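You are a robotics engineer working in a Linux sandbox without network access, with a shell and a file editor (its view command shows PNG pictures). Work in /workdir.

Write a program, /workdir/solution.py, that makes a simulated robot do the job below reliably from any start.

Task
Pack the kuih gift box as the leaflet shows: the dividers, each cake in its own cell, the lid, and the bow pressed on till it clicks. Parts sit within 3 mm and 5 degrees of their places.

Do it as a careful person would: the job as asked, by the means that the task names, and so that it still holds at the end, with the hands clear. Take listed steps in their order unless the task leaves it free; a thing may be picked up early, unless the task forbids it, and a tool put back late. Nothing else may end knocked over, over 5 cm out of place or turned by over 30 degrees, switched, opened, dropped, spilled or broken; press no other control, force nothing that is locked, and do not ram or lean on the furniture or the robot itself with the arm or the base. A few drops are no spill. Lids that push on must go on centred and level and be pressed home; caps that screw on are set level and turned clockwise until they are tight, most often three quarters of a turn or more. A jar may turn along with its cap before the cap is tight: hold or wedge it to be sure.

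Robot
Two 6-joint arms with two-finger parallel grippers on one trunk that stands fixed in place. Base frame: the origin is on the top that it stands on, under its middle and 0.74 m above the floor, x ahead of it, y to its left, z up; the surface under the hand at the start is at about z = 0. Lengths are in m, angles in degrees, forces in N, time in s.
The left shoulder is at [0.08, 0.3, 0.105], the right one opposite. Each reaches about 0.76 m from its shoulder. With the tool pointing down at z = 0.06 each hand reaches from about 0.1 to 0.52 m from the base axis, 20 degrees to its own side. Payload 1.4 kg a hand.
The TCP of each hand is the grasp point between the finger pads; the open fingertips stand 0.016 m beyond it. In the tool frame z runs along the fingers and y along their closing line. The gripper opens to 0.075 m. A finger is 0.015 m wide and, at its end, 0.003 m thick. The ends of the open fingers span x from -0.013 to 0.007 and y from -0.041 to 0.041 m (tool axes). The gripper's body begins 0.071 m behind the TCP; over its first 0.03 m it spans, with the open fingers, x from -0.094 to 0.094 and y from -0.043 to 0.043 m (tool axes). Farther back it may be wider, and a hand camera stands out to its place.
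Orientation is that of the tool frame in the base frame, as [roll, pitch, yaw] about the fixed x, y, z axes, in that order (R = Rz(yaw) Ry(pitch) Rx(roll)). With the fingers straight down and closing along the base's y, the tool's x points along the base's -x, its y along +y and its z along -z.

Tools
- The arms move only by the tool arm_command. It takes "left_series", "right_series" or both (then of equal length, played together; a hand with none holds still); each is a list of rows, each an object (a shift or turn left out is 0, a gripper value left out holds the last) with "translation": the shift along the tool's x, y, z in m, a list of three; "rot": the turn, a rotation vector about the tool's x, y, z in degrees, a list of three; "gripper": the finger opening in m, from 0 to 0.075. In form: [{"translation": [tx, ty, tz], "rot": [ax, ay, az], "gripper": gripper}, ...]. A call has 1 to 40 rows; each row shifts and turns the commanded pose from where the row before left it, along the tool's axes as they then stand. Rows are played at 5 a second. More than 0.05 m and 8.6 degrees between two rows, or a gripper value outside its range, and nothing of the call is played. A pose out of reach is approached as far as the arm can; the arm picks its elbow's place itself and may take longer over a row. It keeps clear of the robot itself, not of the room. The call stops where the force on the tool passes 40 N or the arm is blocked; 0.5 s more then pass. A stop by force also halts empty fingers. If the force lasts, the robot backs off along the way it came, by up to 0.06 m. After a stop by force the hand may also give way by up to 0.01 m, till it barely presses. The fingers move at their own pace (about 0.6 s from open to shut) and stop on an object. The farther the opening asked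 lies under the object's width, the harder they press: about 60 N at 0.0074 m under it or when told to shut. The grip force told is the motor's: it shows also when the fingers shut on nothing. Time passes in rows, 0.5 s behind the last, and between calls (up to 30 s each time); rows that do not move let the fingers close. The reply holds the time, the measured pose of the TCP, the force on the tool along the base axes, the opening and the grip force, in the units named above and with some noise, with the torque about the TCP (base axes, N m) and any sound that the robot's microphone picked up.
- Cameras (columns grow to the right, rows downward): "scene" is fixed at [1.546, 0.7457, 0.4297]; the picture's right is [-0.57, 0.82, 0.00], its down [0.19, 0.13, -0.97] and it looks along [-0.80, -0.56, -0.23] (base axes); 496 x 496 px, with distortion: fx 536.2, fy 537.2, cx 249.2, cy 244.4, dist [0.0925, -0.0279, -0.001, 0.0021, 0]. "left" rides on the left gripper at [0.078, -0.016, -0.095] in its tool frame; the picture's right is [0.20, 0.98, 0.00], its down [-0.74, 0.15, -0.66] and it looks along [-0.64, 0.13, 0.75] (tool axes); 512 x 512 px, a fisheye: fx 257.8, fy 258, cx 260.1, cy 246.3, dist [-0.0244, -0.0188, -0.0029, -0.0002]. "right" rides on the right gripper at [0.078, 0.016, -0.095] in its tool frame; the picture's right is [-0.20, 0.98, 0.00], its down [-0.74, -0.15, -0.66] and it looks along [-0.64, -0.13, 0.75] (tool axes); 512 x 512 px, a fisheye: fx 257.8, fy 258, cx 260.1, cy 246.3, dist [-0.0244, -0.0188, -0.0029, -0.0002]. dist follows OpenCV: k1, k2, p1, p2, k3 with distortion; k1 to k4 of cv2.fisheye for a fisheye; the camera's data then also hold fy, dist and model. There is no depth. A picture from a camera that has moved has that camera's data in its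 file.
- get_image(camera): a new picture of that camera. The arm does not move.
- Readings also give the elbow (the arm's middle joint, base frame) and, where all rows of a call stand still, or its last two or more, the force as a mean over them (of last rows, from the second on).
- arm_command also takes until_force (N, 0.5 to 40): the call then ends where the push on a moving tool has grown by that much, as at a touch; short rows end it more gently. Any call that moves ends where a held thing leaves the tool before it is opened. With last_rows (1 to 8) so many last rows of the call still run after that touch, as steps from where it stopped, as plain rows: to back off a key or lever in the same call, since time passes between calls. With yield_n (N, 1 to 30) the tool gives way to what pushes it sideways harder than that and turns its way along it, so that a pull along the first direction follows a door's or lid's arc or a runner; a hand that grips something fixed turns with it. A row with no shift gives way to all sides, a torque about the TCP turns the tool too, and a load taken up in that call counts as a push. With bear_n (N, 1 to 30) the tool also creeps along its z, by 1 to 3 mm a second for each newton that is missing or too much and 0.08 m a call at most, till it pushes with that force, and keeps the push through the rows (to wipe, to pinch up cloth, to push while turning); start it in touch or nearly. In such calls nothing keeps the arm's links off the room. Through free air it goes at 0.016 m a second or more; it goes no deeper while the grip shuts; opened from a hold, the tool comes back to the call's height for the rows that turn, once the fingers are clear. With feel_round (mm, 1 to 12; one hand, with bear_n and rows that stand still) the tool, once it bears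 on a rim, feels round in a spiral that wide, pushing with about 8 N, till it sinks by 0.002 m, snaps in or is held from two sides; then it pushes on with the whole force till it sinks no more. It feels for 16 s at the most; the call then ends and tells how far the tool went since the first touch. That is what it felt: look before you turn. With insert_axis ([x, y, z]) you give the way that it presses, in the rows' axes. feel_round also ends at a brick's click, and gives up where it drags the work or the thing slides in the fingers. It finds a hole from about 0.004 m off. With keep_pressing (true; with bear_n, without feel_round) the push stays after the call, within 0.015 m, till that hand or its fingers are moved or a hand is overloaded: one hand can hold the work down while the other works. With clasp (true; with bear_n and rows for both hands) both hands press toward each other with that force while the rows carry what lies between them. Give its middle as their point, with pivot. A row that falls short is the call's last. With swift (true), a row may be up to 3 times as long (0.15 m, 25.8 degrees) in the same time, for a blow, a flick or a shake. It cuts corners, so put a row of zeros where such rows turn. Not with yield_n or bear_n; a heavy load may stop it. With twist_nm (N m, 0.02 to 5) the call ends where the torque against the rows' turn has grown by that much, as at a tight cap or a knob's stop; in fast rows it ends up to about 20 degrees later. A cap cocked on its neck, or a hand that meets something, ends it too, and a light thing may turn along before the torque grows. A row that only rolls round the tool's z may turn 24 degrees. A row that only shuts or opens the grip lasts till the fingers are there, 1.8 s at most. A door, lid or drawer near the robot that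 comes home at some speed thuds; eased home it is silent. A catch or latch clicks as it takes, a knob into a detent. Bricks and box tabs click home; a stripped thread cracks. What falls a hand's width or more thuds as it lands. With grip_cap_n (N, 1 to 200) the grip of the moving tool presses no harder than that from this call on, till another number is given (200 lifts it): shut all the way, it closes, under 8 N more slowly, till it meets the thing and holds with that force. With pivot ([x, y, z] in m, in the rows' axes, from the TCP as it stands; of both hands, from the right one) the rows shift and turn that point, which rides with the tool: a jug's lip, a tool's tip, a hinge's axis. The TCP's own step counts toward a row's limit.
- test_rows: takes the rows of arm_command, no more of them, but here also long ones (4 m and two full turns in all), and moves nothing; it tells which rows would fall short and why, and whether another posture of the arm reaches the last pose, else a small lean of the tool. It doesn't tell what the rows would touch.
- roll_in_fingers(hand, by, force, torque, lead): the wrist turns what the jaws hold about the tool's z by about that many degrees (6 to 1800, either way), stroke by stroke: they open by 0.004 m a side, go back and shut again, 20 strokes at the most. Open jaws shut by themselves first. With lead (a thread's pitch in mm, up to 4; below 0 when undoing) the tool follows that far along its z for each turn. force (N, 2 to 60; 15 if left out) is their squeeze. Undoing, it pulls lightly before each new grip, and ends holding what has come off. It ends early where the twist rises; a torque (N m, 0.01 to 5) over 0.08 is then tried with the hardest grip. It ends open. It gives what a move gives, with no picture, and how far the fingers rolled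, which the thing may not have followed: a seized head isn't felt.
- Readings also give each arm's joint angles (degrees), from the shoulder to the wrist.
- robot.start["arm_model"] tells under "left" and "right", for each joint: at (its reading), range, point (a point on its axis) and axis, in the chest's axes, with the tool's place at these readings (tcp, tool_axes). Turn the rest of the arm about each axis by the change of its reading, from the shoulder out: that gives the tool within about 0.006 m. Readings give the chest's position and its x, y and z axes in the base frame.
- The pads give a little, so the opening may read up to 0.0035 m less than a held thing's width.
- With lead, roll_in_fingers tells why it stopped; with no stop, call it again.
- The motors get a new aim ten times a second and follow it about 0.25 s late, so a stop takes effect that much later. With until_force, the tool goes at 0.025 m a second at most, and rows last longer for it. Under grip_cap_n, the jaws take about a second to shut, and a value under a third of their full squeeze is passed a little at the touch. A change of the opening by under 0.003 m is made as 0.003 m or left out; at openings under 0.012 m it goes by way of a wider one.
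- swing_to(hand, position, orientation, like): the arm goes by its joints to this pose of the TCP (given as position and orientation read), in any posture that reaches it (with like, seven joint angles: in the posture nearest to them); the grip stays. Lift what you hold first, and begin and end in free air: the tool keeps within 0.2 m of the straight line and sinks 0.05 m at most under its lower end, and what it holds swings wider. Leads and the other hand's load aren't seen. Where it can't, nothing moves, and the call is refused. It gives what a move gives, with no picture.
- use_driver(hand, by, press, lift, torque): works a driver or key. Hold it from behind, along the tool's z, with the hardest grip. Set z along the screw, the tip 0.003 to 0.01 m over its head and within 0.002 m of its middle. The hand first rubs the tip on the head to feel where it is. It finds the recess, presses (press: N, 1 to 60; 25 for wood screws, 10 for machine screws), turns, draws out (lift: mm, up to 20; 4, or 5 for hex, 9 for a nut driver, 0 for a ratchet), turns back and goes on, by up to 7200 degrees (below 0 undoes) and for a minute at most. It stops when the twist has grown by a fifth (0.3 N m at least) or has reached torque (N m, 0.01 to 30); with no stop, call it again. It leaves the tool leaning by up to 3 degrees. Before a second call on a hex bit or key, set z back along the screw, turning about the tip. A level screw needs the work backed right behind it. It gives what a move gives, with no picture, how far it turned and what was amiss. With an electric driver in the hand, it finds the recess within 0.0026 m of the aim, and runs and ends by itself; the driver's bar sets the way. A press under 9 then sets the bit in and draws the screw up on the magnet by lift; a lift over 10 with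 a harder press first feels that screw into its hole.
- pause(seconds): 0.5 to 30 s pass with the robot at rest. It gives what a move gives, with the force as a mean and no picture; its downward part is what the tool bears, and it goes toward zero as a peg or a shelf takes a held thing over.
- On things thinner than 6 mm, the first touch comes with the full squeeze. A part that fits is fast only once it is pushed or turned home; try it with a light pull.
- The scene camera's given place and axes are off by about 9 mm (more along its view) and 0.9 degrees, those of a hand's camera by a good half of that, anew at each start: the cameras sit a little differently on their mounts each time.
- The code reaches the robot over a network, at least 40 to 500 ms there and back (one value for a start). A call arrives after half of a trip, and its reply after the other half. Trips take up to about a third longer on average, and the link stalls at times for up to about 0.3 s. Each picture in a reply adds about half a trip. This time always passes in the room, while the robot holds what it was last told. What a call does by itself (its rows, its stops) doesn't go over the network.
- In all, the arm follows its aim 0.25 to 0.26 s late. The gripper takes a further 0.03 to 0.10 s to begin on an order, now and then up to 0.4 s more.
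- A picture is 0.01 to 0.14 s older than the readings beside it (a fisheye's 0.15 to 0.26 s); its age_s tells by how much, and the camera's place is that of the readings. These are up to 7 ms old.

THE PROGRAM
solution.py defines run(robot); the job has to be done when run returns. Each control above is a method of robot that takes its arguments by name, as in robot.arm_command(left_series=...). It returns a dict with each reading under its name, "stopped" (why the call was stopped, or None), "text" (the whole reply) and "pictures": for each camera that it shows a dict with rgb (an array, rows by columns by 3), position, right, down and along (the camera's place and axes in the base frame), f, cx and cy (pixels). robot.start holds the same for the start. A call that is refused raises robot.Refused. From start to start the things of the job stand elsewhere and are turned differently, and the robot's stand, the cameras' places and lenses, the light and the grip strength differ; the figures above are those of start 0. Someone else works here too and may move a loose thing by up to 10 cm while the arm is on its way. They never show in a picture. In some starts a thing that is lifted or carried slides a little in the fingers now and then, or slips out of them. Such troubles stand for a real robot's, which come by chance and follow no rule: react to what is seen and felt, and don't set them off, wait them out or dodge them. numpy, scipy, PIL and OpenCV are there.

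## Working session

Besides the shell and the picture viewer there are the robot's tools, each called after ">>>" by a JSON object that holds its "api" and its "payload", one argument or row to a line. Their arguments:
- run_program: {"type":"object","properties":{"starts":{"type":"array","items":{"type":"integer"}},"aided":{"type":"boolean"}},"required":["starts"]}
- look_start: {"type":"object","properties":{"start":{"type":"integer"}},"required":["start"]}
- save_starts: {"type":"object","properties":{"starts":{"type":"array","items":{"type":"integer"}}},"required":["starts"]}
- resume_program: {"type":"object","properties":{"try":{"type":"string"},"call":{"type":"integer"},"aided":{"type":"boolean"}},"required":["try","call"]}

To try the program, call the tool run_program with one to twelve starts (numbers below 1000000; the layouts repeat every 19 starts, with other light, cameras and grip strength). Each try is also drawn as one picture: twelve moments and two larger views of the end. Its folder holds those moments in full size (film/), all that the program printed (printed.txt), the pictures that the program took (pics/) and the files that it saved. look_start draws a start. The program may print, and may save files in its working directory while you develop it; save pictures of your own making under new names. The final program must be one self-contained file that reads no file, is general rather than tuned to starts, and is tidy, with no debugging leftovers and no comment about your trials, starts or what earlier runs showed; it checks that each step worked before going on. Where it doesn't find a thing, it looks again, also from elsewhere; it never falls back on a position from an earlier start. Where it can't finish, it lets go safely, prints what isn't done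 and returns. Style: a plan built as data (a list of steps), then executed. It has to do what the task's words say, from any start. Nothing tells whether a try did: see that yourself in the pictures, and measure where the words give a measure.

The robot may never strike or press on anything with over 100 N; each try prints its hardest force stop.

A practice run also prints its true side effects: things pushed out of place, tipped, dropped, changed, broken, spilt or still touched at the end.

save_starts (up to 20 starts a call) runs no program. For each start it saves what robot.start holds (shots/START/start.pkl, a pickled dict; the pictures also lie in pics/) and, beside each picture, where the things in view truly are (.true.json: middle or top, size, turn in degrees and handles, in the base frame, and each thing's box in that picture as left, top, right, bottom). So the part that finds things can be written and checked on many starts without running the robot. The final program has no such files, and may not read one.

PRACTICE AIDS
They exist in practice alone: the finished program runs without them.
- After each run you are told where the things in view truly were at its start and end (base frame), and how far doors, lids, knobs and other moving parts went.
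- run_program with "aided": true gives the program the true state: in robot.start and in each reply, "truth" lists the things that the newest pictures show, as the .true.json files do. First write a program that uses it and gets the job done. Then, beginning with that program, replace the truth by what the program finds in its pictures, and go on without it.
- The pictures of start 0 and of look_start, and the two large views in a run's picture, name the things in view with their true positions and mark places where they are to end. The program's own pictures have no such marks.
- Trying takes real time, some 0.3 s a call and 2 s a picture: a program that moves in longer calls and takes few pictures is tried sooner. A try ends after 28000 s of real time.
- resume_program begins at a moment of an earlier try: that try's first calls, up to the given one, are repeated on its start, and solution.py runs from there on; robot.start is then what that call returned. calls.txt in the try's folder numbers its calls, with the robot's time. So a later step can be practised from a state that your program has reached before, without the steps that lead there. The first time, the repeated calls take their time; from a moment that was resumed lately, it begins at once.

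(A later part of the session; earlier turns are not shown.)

```bash
cd /workdir/dev; cat src/c_seeing.py src/d_belief.py src/e_eye.py
```

```text
# ---------------------------------------------------------------- pictures

PALETTE = np.array(list(COLOUR.values()), float)
LUMA = np.array([.3, .59, .11])
SCATTER = .3 ** 2 * PALETTE[:, :, None] * PALETTE[:, None] + 9 ** 2 * np.eye(3)


def contrasts():
    """For each pair of stuffs, the mix of red, green and blue that steps by one between them in any shade."""
    step = PALETTE[:, None] - PALETTE
    mix = np.linalg.solve(SCATTER[:, None] + SCATTER, step[..., None])[..., 0]
    power = (mix * step).sum(-1, keepdims=True)
    mix, plainness = mix / np.maximum(power, 1.5), np.clip(power[..., 0] / 8, .1, 1) * (power[..., 0] > .2)
    for lit, behind in [(top, 'shade') for top in ('pink', 'yellow', 'blue', 'green')] + [('yellow', 'lemon')]:
        pair = STUFF.index(lit), STUFF.index(behind)
        mix[pair], plainness[pair] = 2 * LUMA / (PALETTE[pair[0]] @ LUMA), .6
    return mix, plainness


CONTRAST, PLAINNESS = contrasts()
# From and to in degrees, and the least saturation.
HUES = dict(blue=(90, 165, .25), pink=(10, 65, .33), red=(-40, 10, .5), yellow=(-102, -45, .27),
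            crust=(-78.5, -45, .27), crumb=(-102, -78.5, .27), green=(-142, -102, .3), ribbon=(-178, -138, .3))


class View:
    """A fisheye picture, balanced on the table's colour. Points are given in the camera's axes."""

    def __init__(self, picture, pose, balance):
        self.focus = np.array([picture['f'], picture['fy']])
        self.centre, self.bend = np.array([picture['cx'], picture['cy']]), np.r_[picture['dist'][::-1], 1]
        rgb = picture['rgb'].astype(np.float32)
        self.pixels = np.dstack(np.meshgrid(*map(np.arange, rgb.shape[1::-1])))
        self.lit = (norm(self.pixels - self.centre) < 262).astype(np.uint8)
        self.clear = self.lit.copy()
        self.balance = self.table_colour(rgb[::4, ::4], pose, balance)
        self.image = rgb * (PALETTE[0] / self.balance).astype(np.float32)

    def table_colour(self, rgb, pose, known):
        rays = self.rays(self.pixels[::4, ::4]) @ pose[:3, :3].T
        red, green, blue = np.moveaxis(rgb + 1, -1, 0)
        pink = ((rays[..., 2] < -pose[2, 3]) & (green > 50) & (red > 1.06 * green) & (red < 1.5 * green)
                & (red * blue > 1.02 * green ** 2) & (blue < 1.15 * green))
        if pink.sum() < 100:
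            return known
        return np.median(rgb[pink & (green >= np.median(green[pink]))], axis=0)

    def project(self, points):
        r = np.hypot(points[..., 0], points[..., 1]) + 1e-12
        angle = np.arctan2(r, points[..., 2])
        scale = angle * np.polyval(self.bend, np.minimum(angle, 1.3) ** 2) / r
        return points[..., :2] * scale[..., None] * self.focus + self.centre

    def rays(self, pixels):
        xy = (pixels - self.centre) / self.focus
        angle = r = norm(xy)[..., None] + 1e-12
        for _ in range(6):
            angle = r / np.polyval(self.bend, np.minimum(angle, 1.3) ** 2)
        return np.concatenate([xy * np.sin(angle) / r, np.cos(angle)], -1)

    @staticmethod
    def sample(image, pixels, how=cv2.INTER_LINEAR):
        count = pixels.size // 2
        spots = np.zeros((count // 512 + 1, 512, 2), np.float32)
        spots.reshape(-1, 2)[:count] = pixels.reshape(-1, 2)
        values = cv2.remap(image, spots, None, how).reshape((-1,) + image.shape[2:])
        return values[:count].reshape(pixels.shape[:-1] + image.shape[2:])

    def sees(self, pixels):
        return self.sample(self.clear, pixels, cv2.INTER_NEAREST) > 0

    def cover(self, shape, pose, margin=3):
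        """Marks the pixels as hidden that a shape stands in front of."""
        t = np.linspace(0, 1, 16)[:, None, None]
        for k in range(len(shape.stuff)):
            edges = shape.edges[shape.owners == k]
            points = apply(pose, (edges[:, 0] * (1 - t) + edges[:, 1] * t).reshape(-1, 3))
            points = points[points[:, 2] > .05 * norm(points)]
            if len(points):
                hull = cv2.convexHull(self.project(points).round().astype(np.int32))
                cv2.fillConvexPoly(self.clear, hull, 0)
                cv2.polylines(self.clear, [hull], True, 0, 2 * margin)

    def soft(self):
        return cv2.GaussianBlur(self.image, None, 1.5)

    def slopes(self):
        """By what part each colour changes from pixel to pixel, rightward and downward."""
        image = np.log(cv2.GaussianBlur(self.image, None, .8) + 20)
        return cv2.Sobel(image, -1, 1, 0) / 8, cv2.Sobel(image, -1, 0, 1) / 8

    def tints(self):
        """For each tint a picture that tells how much each pixel has it, from 0 to 1."""
        image = cv2.GaussianBlur(self.image, None, .7)
        red, green, blue = np.moveaxis(np.log(image + 8), -1, 0)
        warm, cool, light = red - green - .08, blue - green + .06, image.mean(-1)
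        hue, strength = np.arctan2(cool, warm) / DEG, np.hypot(warm, cool)
        tints = {name: (hue > low) & (hue < high) & (strength > least) for name, (low, high, least) in HUES.items()}
        tints.update(table=(warm > .065) & (warm < .32) & (abs(cool + .03) < .14) & (light > 60),
                     dark=(light < 70) & (strength < .35), pale=(warm < .07) & (strength < .38) & (light > 55),
                     bright=np.clip(image[..., 1] / cv2.blur(image[..., 1], (25, 25)) - .8, 0, .5) * 2,
                     gilt=np.clip((cv2.medianBlur(cool, 5) + cv2.blur(cool, (15, 15))) / 2 - cool - .02, 0, .08) / .08)
        tints['glare'] = (light > 165) & (strength < .33) & ((warm < .065) | (abs(cool + .03) > .07))
        tints['paper'] = tints['pale'] & (light > .7 * cv2.dilate(light, np.ones((31, 31))))
        return {name: cv2.GaussianBlur(tint.astype(np.float32), None, .8) for name, tint in tints.items()}

    def spot(self, look, camera, free, places, count):
        """The likeliest poses of a thing with this look at the given places, judged by the free pixels."""
        period, rows = look
        free = free.astype(np.float32)

        def rate(poses, tint, wanted, points):
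            pixels = self.project(apply(inv(camera) @ poses, np.array(points) * MM))
            seen, has = self.sample(free, pixels), self.sample(self.tints[tint], pixels)
            return ((seen * (has if wanted else 1 - has)).mean(-1) + .05) / (seen.mean(-1) + .25)

        poses = flat(*places.T, np.arctan2(*(camera[:2, 3] - places).T[::-1]))
        poses = poses[rate(poses, *rows[0]) > .45]
        if period == 360:
            poses = poses[np.argsort(norm(poses[:, :3, 3] - camera[:3, 3]))[:1500]]
        turns = about(2, np.arange(0, period or 1, 6) * DEG)
        scores = np.ones((len(turns), len(poses)))
        for done, row in enumerate(rows, 1):
            alive = np.nonzero(scores > .3 ** done * .5)
            scores[alive] *= rate(poses[alive[1]] @ turns[alive[0]], *row)
            scores[scores < .45 ** len(rows)] = 0
        found, apart = [], max(norm(np.array(rows[1][2])[:, :2]).mean() * MM / 2, .03)
        while len(found) < count and scores.size and scores.max() > 0:
            turn, place = np.unravel_index(scores.argmax(), scores.shape)
            found.append((poses[place] @ turns[turn], scores.max() ** (1 / len(rows))))
            scores[:, norm(poses[:, :3, 3] - poses[place, :3, 3]) < apart] = 0
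        return found

    def agreement(self, shape, pose, scene):
        """How many pixels of a shape should show, and the share of them that have its tints or are washed out."""
        corners = self.project(apply(pose, np.concatenate(shape.corners))).clip(0, 511)
        low, size = corners.min(0), np.ptp(corners, axis=0) + 1e-6
        pixels = low + size * np.random.default_rng(0).random((1200, 2))
        pixels = pixels[self.sees(pixels)]
        rays = self.rays(pixels)
        depth, stuff = first_hit([(shape, pose)], rays)
        shows = np.isfinite(depth)
        shows[shows] = depth[shows] < first_hit(scene, rays[shows])[0]
        has, count = 0., 0
        for name, (tint, usual) in TINT_OF.items():
            spots = pixels[shows & (stuff == STUFF.index(name))]
            if len(spots):
                tinted, washed = (self.sample(self.tints[which], spots) for which in (tint, 'glare'))
                has += np.maximum(tinted / usual, washed).sum()
                count += len(spots)
        return count * size.prod() / 1200, has / max(count, 1)


def first_hit(scene, rays):
    """Distance and stuff of what each camera ray meets first in a scene: a list of (shape, pose)."""
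    depth, stuff = np.full(len(rays), np.inf), np.full(len(rays), STUFF.index('far'))
    for shape, pose in scene:
        far, met = shape.hit(-pose[:3, 3] @ pose[:3, :3], rays @ pose[:3, :3])
        depth, stuff = np.minimum(depth, far), np.where(far < depth, met, stuff)
    return depth, stuff


class Outline:
    """Points along the visible outline of a shape, with the colour step to be expected across each."""

    def __init__(self, view, shape, pose, scene):
        eye = -pose[:3, 3] @ pose[:3, :3]
        facing = np.einsum('nkj,nj->nk', shape.edges[:, 2:], eye - shape.edges[:, 0])
        rim = (facing[:, 0] * facing[:, 1] < 0) & shape.traced[shape.owners]
        edges, owners = shape.edges[rim], shape.owners[rim]
        lengths = norm(view.project(apply(pose, edges[:, 1])) - view.project(apply(pose, edges[:, 0])))
        ends = np.cumsum(np.minimum(lengths, 300))
        gap = np.clip(ends[-1] / 400, 2, 5)
        steps = np.interp(np.arange(.5 * gap, ends[-1] + gap / 2, gap), np.r_[0, ends], np.arange(len(ends) + 1))
        index = np.minimum(steps.astype(int), len(ends) - 1)
        a, b, n1, n2 = np.moveaxis(edges[index], 1, 0)
        points = a + (b - a) * (steps - index)[:, None]
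        out = unit(np.cross(b - a, points - eye))
        out *= np.sign((out * (n1 + n2)).sum(1))[:, None]
        far = norm(points - eye)
        on, beside = apply(pose, points), apply(pose, points + out * far[:, None] * 1.5 / view.focus[0])
        depth, back = first_hit([(shape, pose), *scene], unit(np.r_[on, beside]))
        stuff, back = shape.stuff[owners[index]], back[len(on):]
        face = np.where(facing[rim][index, :1] > 0, n1, n2)
        mirrors = (stuff == STUFF.index('card')) & (face[:, 2] < .5) & ((face * (eye - points)).sum(1) < .6 * far)
        keep = (view.sees(view.project(on)) & (depth[:len(on)] > far - .8 * MM) & ~mirrors
                & (depth[len(on):] > far - 4 * MM) & (PLAINNESS[stuff, back] > 0))
        self.view, self.gap = view, gap
        self.points, self.along, self.out = points[keep], unit(b - a)[keep], out[keep]
        self.stuff, self.back = stuff[keep], back[keep]
        self.contrast = CONTRAST[self.stuff, self.back]

    def pixels(self, pose):
        """Where the points lie in the picture, and their outward normals there."""
        at, ahead, outside = (self.view.project(apply(pose, self.points + 1e-4 * step))
                              for step in (0, self.along, self.out))
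        normal = unit((ahead - at)[..., ::-1] * [1, -1])
        return at, normal * np.sign(((outside - at) * normal).sum(-1, keepdims=True))

    def score(self, poses, width, most=70):
        """How well the colours on both sides of the outline agree, for each of a stack of poses."""
        pick = slice(None, None, len(self.points) // most + 1)
        normal = self.pixels(poses[0])[1][pick]
        at = self.view.project(apply(poses, self.points[pick]))
        inside, outside = at - width * normal, at + width * normal
        step = self.view.sample(self.view.soft, inside) - self.view.sample(self.view.soft, outside)
        step = np.clip((step * self.contrast[pick]).sum(-1), -.3, .7) / .7
        return np.where(self.view.sees(inside) & self.view.sees(outside), step, .15).mean(-1)

    def crispness(self, pose):
        """The part of the outline along which there runs an edge, of whatever colours."""
        at, normal = self.pixels(pose)
        along, offsets = normal[:, None, ::-1] * [1, -1], np.arange(-4, 5) / 2
        line = at[:, None] + offsets[:, None] * normal[:, None]
        slopes = np.stack([sum(self.view.sample(image, line + k * along) for k in (-1.5, 0, 1.5)) / 3
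                           for image in self.view.slopes], -1)
        across, askew = (norm((slopes * way[:, :, None]).sum(-1)) for way in (normal[:, None], along))
        height = summit(across, offsets[1:-1], 1, (across > 1.5 * askew)[:, 1:-1])[1]
        return np.clip(height / .02 - 1, 0, 1).mean()

    def seek(self, pose, reach):
        """For each point the likeliest edge within reach pixels: (place, normal, trust).

        Colour tells which edge it is; brightness, which the camera keeps sharper, tells just where it lies.
        """
        at, normal = self.pixels(pose)
        offsets = np.arange(-2 * reach - 8, 2 * reach + 9) / 2
        line = at[:, None] + offsets[:, None] * normal[:, None]
        along = normal[:, None, ::-1] * [1, -1]
        colours = sum(self.view.sample(self.view.image, line + k * along) for k in (-1, 0, 1)) / 3
        colours[~self.view.sees(line)] = np.nan
        slopes = (colours[:, :-6] + 2 * colours[:, 1:-5] + colours[:, 2:-4]
                  - colours[:, 4:-2] - 2 * colours[:, 5:-1] - colours[:, 6:]) / 4
        offsets = offsets[4:-4]
        near = np.exp(-(offsets / reach) ** 2) * (abs(offsets) <= reach)
        rough, height = summit(np.einsum('nsc,nc->ns', slopes, self.contrast), offsets, .5, near)
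        step = (PALETTE[self.stuff] - PALETTE[self.back]) @ LUMA
        light = np.sign(step[:, None]) * (slopes @ LUMA)
        fine, sharp = summit(light, offsets, 60, np.exp(-((offsets - rough[:, None]) / 2) ** 2))
        offset = np.where((abs(step) > 40) & (sharp > 20) & (abs(fine - rough) < 2.8), fine, rough)
        return at + offset[:, None] * normal, normal, np.clip((height - .05) / .15, 0, 1)


def summit(curves, places, most, liking):
    """The place and the height of each curve's best peak; heights count up to a limit, and as they are liked."""
    before, middle, after = curves[:, :-2], curves[:, 1:-1], curves[:, 2:]
    peaks = np.where((middle >= before) & (middle > after) & (liking > 0), middle, 0)
    best = (np.clip(peaks, 0, most) * liking).argmax(1)
    a, b, c, peak = (np.nan_to_num(v[np.arange(len(best)), best]) for v in (before, middle, after, peaks))
    return places[best] + .5 * np.clip((a - c) / np.minimum(2 * (a - 2 * b + c), -1e-6), -.5, .5), peak


class Match:
    """A shape's pose in a view, found from a guess with this covariance (as a twist in the shape's axes).

    The fit begins at the start, a twist from the guess, or else where a search has ended.
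    offset is the twist from the guess, weight its information matrix, share the part of the outline that is seen
    in the expected colours, and crisp the part that is seen at all.
    """

    def __init__(self, view, shape, guess, doubt, scene, start=None):
        self.offset, self.weight = np.zeros(6) if start is None else start, np.zeros((6, 6))
< truncated lines 266-300 >
...    return
            score = outline.score(poses, np.clip(scatter / 5, 1.5, 4))
            best = offsets[np.argsort(.008 * (offsets @ prior * offsets).sum(1) - score)[:15]]
            self.offset = best[:3].mean(0) if scatter < 4 else best[0]
            cloud = .7 * np.cov(best.T) + .1 * cloud
# ---------------------------------------------------------------- what is known

class Belief:
    """One Kalman filter over the errors of both arms, their cameras and the places of all things."""

    def __init__(self):
        self.cover, self.members = np.zeros((0, 0)), {}

    def join(self, member, sigma):
        known = len(self.cover)
        self.cover = np.pad(self.cover, (0, len(sigma)))
        self.members[member], member.slot = sigma, slice(known, len(self.cover))
        self.loosen(member, sigma)

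    def forget(self):
        """Doubts everything again as at the start."""
        for member, sigma in self.members.items():
            member.forget()
            self.loosen(member, sigma, keep=0)

    def loosen(self, member, sigma, keep=1.):
        """Adds doubt to a member's part of the state; keep is how much of the old error lasts."""
        self.cover[member.slot] *= keep
        self.cover[:, member.slot] *= keep
        self.cover[member.slot, member.slot] += covariance(sigma)

    def fuse(self, J, weight, pull):
        """Takes in a measurement of J @ state that is given in information form."""
        PJ = self.cover @ J.T
        gain = PJ @ np.linalg.inv(np.eye(len(J)) + weight @ J @ PJ)
        self.cover = self.cover - gain @ weight @ PJ.T
        self.cover = (self.cover + self.cover.T) / 2
        for member in self.members:
            member.correct(gain[member.slot] @ pull)


class Node:
    """A pose that is held relative to a parent node (None: the robot's base frame)."""

    def __init__(self, belief, parent, local, sigma):
        self.belief, self.parent, self.local, self.first = belief, parent, local, (parent, local)
        belief.join(self, sigma)

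    @property
    def pose(self):
        return self.local if self.parent is None else self.parent.pose @ self.local

    def jacobian(self):
        """How the node moves, as a twist in the base frame, with each number of the filter's state."""
        J = np.zeros((6, len(self.belief.cover))) if self.parent is None else self.parent.jacobian()
        J[:, self.slot] += adjoint(self.pose)
        return J

    def correct(self, change):
        self.local = self.local @ twist(change)

    def forget(self):
        self.parent, self.local = self.first

    def relabel(self, turn):
        """Turns the node's axes about their z, as a symmetric thing allows."""
        cover, A = self.belief.cover, adjoint(about(2, -turn))
        self.local = self.local @ about(2, turn)
        cover[self.slot] = A @ cover[self.slot]
        cover[:, self.slot] = cover[:, self.slot] @ A.T

    def put(self, parent, pose, sigma):
        """Starts afresh at this pose in the base frame, riding on another parent."""
        self.parent, self.local = parent, pose if parent is None else inv(parent.pose) @ pose
        self.belief.loosen(self, sigma, keep=0)


class Chain:
    """An arm's nominal kinematics, in closed form and for stacks of poses.

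    Joints: heading, shoulder (from upright), elbow (from straight), wrist pitch, wrist yaw, roll.
    """

    def __init__(self, model, chest):
        joints = [0, 1, 3, 4, 5, 6]
        points, axes = np.array(model['point'])[joints] + chest, np.array(model['axis'])[joints]
        tool = frame(np.array(model['tcp']) + chest, np.array(model['tool_axes']).T)
        wrist = points[5] + axes[5] * ((points[4] - points[5]) @ axes[5])
        self.base = points[0] * [1, 1, 0]
        self.shoulder = np.array([norm((points[1] - points[0])[:2]), points[1, 2]])
        self.lengths = norm(np.diff([*points[1:4], wrist], axis=0))
        self.tip = (tool[:3, 3] - wrist) @ tool[:3, :3]
        sense = np.sign([axes[0, 2], 1, 1, 1, axes[4] @ tool[:3, 0], axes[5] @ tool[:3, 2]])
        travel = (np.array(model['range']).T - model['at'])[:, joints] * DEG
        self.low, self.high = np.sort(self.joints(tool) + sense * travel, axis=0)
        self.low[0], self.high[0] = -98 * DEG, 98 * DEG     # farther round, the wrist can get caught behind the trunk

    def joints(self, tool):
        """The joint angles for a tool pose; the elbow is straight (0) where it is out of reach."""
        wrist = tool[..., :3, 3] - tool[..., :3, :3] @ self.tip - self.base
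        heading = np.arctan2(wrist[..., 1], wrist[..., 0])
        M = about(2, -heading) @ tool
        pitch = np.arctan2(M[..., 0, 2], M[..., 2, 2]) % (2 * np.pi)
        upper, fore, last = self.lengths
        r = norm(wrist[..., :2]) - self.shoulder[0] - last * np.sin(pitch)
        z = wrist[..., 2] - self.shoulder[1] - last * np.cos(pitch)
        elbow = np.arccos(np.clip((r * r + z * z - upper ** 2 - fore ** 2) / (2 * upper * fore), -1, 1))
        lean = np.arctan2(r, z) - np.arctan2(fore * np.sin(elbow), upper + fore * np.cos(elbow))
        return np.stack([heading, lean, elbow, pitch - lean - elbow, -np.arcsin(np.clip(M[..., 1, 2], -1, 1)),
                         np.arctan2(M[..., 1, 0], M[..., 1, 1])], -1)

    def links(self, q):
        """The places of the shoulder, the elbow and the two wrist joints."""
        angles = np.cumsum(q[..., 1:4], -1)
        steps = self.lengths[:, None] * np.stack([np.sin(angles), np.cos(angles)], -1)
        r, z = np.moveaxis(self.shoulder + np.tri(4, 3, -1) @ steps, -1, 0)
        return self.base + np.stack([r * np.cos(q[..., :1]), r * np.sin(q[..., :1]), z], -1)

    def tool(self, q):
        turn = about(2, q[..., 0]) @ about(1, q[..., 1:4].sum(-1)) @ about(0, q[..., 4]) @ about(2, q[..., 5])
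        return frame(self.links(q)[..., 3, :]) @ turn @ frame(self.tip)

    def loads(self, q):
        """The weight's torque on each joint (N m), roughly."""
        links, heading = self.links(q), np.stack([np.cos(q[..., 0]), np.sin(q[..., 0])], -1)
        hand = apply(self.tool(q), [(-.03, 0, -.09)])
        r = (np.concatenate([links, hand], -2)[..., :2] * heading[..., None, :]).sum(-1)
        weights = np.array([0, 10, 7, 6, 7])
        return np.stack([(r[..., k + 1:] - r[..., k:k + 1]) @ weights[k + 1:] for k in range(3)], -1)


class Flange:
    """The tool as it truly stands for given motor angles: joint offsets, sag and a shifted base."""

    LASH = .08 * DEG
    USUAL = np.array([0, .2, -.3, 0, 0, 0, .05, .055, .3]) * DEG     # six joint offsets, and three sags a N m

    def __init__(self, belief, chain, q):
        self.chain, self.q, self.lash, self.errors = chain, q, 0., self.USUAL
        self.base = Node(belief, None, frame(chain.base + [.0028, 0, -.0018]) @ about(1, -.75 * DEG),
                         spread(2, 2, 2, .2, .2, .1))
        belief.join(self, np.array([.5, .4, .4, 2.8, 1.8, 2.6, .03, .03, .1]) * DEG)
        # The arm is set up so that joint offsets leave the TCP in place when it points down at mid reach.
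        middle = chain.joints(frame(chain.base + [.33, 0, .1]) @ about(1, np.pi))
        self.pinned = (chain.tool(middle + 1e-6 * np.eye(6)) - chain.tool(middle))[:, :3, 3].T / 1e-6

    def correct(self, change):
        self.errors = self.errors + change

    def forget(self):
        """The wrist's offsets are the large ones: what was learnt of them stays as the first guess."""
        self.errors = np.r_[self.USUAL[:3], self.errors[3:6], self.USUAL[6:]]

    def bent(self, q):
        """True minus read joint angles."""
        return self.errors[:6] + (self.errors[6:] * self.chain.loads(q)) @ np.eye(3, 6, 1) + self.lash * np.eye(6)[0]

    def mounting(self):
        return self.base.pose @ frame(-self.chain.base - self.pinned @ self.errors[:6])

    def pose_at(self, q):
        return self.mounting() @ self.chain.tool(q + self.bent(q))

    def joints_for(self, pose):
        q = self.chain.joints(inv(self.mounting()) @ pose)
        return q - self.bent(q - self.bent(q))

    @property
    def pose(self):
        return self.pose_at(self.q)

    def jacobian(self):
        poses = self.mounting() @ self.chain.tool(self.q + self.bent(self.q) + 1e-6 * np.eye(7, 6, -1))
        screws = untwist(poses[1:] @ inv(poses[0])).T / 1e-6
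        J = self.base.jacobian()
        J[:, self.slot] = np.c_[screws - np.eye(6, 3) @ self.pinned, screws[:, 1:4] * self.chain.loads(self.q)]
        return J
IN_PADS = spread(3, .4, 3, .5, 3, .5)           # how far a held thing may slide unnoticed, in the tool's axes

CAKE_IN_PADS = spread(.6, .4, .6, .5, 1, .5)


class Thing(Node):
    """A thing on the table. Its pose counts once it is found; it is missed while it is not seen where it was.

    One that may have fallen over is tumbled, until it is seen to stand upright. Its sights are the views of it
    with their best guesses, and facing is the way that its top leaned when it was last set down.
    """

    def __init__(self, belief, kind):
        super().__init__(belief, None, np.eye(4), np.zeros(6))
        self.kind, self.shape, self.bulk = kind, SHAPES[kind], BULKS[kind]
        self.found, self.missed, self.tumbled, self.seen, self.merit = False, False, False, -2, 0.
        self.family, self.home = kind.split()[-1], None
        self.stood, self.taken_at, self.taken_from = np.eye(4), None, None      # its pose, the tool's and its parent
        self.period, self.sights, self.facing = PERIODS.get(kind, 90) * DEG, {}, np.zeros(2)

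    def put(self, parent, pose, sigma):
        super().put(parent, pose, sigma)
        shapes = TUMBLED if self.tumbled else TOPS if isinstance(parent, Thing) and self.kind in TOPS else SHAPES
        self.shape = shapes[self.kind]

    def tumble(self):
        self.tumbled, self.sights = True, {}
        self.put(None, self.pose, ROUGH)

    def forget(self):
        super().forget()
        self.found = self.missed = False

    def play(self):
        """The ways in which a held thing may slide in the pads, in its own axes.

        A cake hangs straight under the pads and does little but sink; the lid may also spin.
        """
        cake = self.family == 'cake'
        own = spread(.3, .3, 3 if cake else .3, .1, .1, 3 * (self.kind == 'lid'))
        return np.c_[adjoint(inv(self.local)) * (CAKE_IN_PADS if cake else IN_PADS), np.diag(own)]

    def squeeze(self, opening):
        """A cake or the bow gives way between the pads."""
        if self.family in ('cake', 'bow'):
            shape = SHAPES[self.kind]
            self.shape = shape.squeezed(self.local[1, :3], np.clip(opening / 2 / shape.high[1], .5, 1))


GROUND = Shape([('table', brick((-1500, 1500), (-1500, 1500), (-10, 0)))])
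WOBBLE = spread(.6, .6, .6, .15, .15, .15)      # what the arm's model leaves unexplained in a new posture
BLUR = spread(.25, .25, .25, .12, .12, .12)     # what a match gets wrong however clear the picture is
NUDGE = spread(3, 3, .3, .1, .1, 3)             # how far a resting thing may have been pushed unnoticed
ROUGH = spread(15, 15, .5, .1, .1, 12)          # how well a thing's pose is known when it is first spotted


@dataclass
class Fixed:
    """A pose that the filter does not change."""
    pose: np.ndarray

    @staticmethod
    def jacobian():
        return 0


class Eye:
    """One hand's tool and camera as nodes of the filter."""

    def __init__(self, belief, side, start):
        self.belief, self.side = belief, side
        self.chain = Chain(start['arm_model'][side], np.round(start['chest position'], 3))
        picture = start['pictures'][side]
        axes = np.array([picture['right'], picture['down'], picture['along']]).T
        read = self.told(start)
        self.flange = Flange(belief, self.chain, self.chain.joints(read))
        self.tool = Node(belief, self.flange, np.eye(4), WOBBLE)
        mount = inv(read) @ frame(picture['position'], Rotation.from_matrix(axes).as_matrix())
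        self.camera = Node(belief, self.tool, mount, spread(3.5, 3.5, 3.5, .5, .5, .5))
        self.opening, self.balance, self.view, self.merits = start[side + '_width'], PALETTE[0], None, []

    def told(self, reply):
        turn = Rotation.from_euler('xyz', reply[self.side + '_orientation'], degrees=True)
        return frame(reply[self.side + '_position'], turn.as_matrix())

    def moved(self, q):
        """Takes in new motor angles: the gears' play changes sides and the unexplained error fades."""
        flange, change = self.flange, q - self.flange.q
        flange.q, flange.lash = q, np.clip(flange.lash - change[0], -flange.LASH, flange.LASH)
        keep = np.exp(-norm(change) / .6)
        self.tool.local = twist(keep * untwist(self.tool.local))
        self.belief.loosen(self.tool, WOBBLE * np.sqrt(1 - keep ** 2), keep)

    def take(self, picture, empty):
        """Makes a picture the current view; empty fingers in it tell how the camera sits."""
        self.view = View(picture, self.camera.pose, self.balance)
        self.balance, hand = self.view.balance, hand_shape(round(self.opening / MM * 2) / 2)
        if empty:
            match = self.match(self.tool, hand, [], spread(.3, .3, .3, .1, .1, .1))
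            if match.share > .5:
                self.accept(self.tool, match, spread(.5, .3, .5, .5, .5, .5))
        self.view.cover(hand, inv(self.camera.local))

    def frozen(self):
        """A copy that keeps the present view and the place it was taken from."""
        eye = copy.copy(self)
        eye.camera = Fixed(self.camera.pose)
        return eye

    def relation(self, node):
        """How a node's pose as the camera sees it depends on the filter's state."""
        return adjoint(inv(node.pose)) @ (node.jacobian() - self.camera.jacobian())

    def scene(self, things):
        seen_from = inv(self.camera.pose)
        return [(GROUND, seen_from)] + [(thing.shape, seen_from @ thing.pose) for thing in things]

    def match(self, node, shape, others, slack, start=None):
        J = self.relation(node)
        doubt = J @ self.belief.cover @ J.T + covariance(slack)
        return Match(self.view, shape, inv(self.camera.pose) @ node.pose, doubt, self.scene(others), start)

    def accept(self, node, match, blur=BLUR, slack=None):
        """Feeds a match to the filter. One that disagrees with it is put down to the thing having moved."""
        J, soften = self.relation(node), np.linalg.inv(np.eye(6) + match.weight * blur ** 2)
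        weight, pull = soften @ match.weight, soften @ match.pull
        doubt = J @ self.belief.cover @ J.T
        scaled = np.linalg.solve(np.eye(6) + weight @ doubt, pull)
        rest = match.offset - doubt @ scaled
        match.surprise = scaled @ doubt @ scaled + rest @ weight @ rest
        if slack is not None and match.surprise > 20:
            self.belief.loosen(node, slack)
        self.belief.fuse(J, weight, pull)
```

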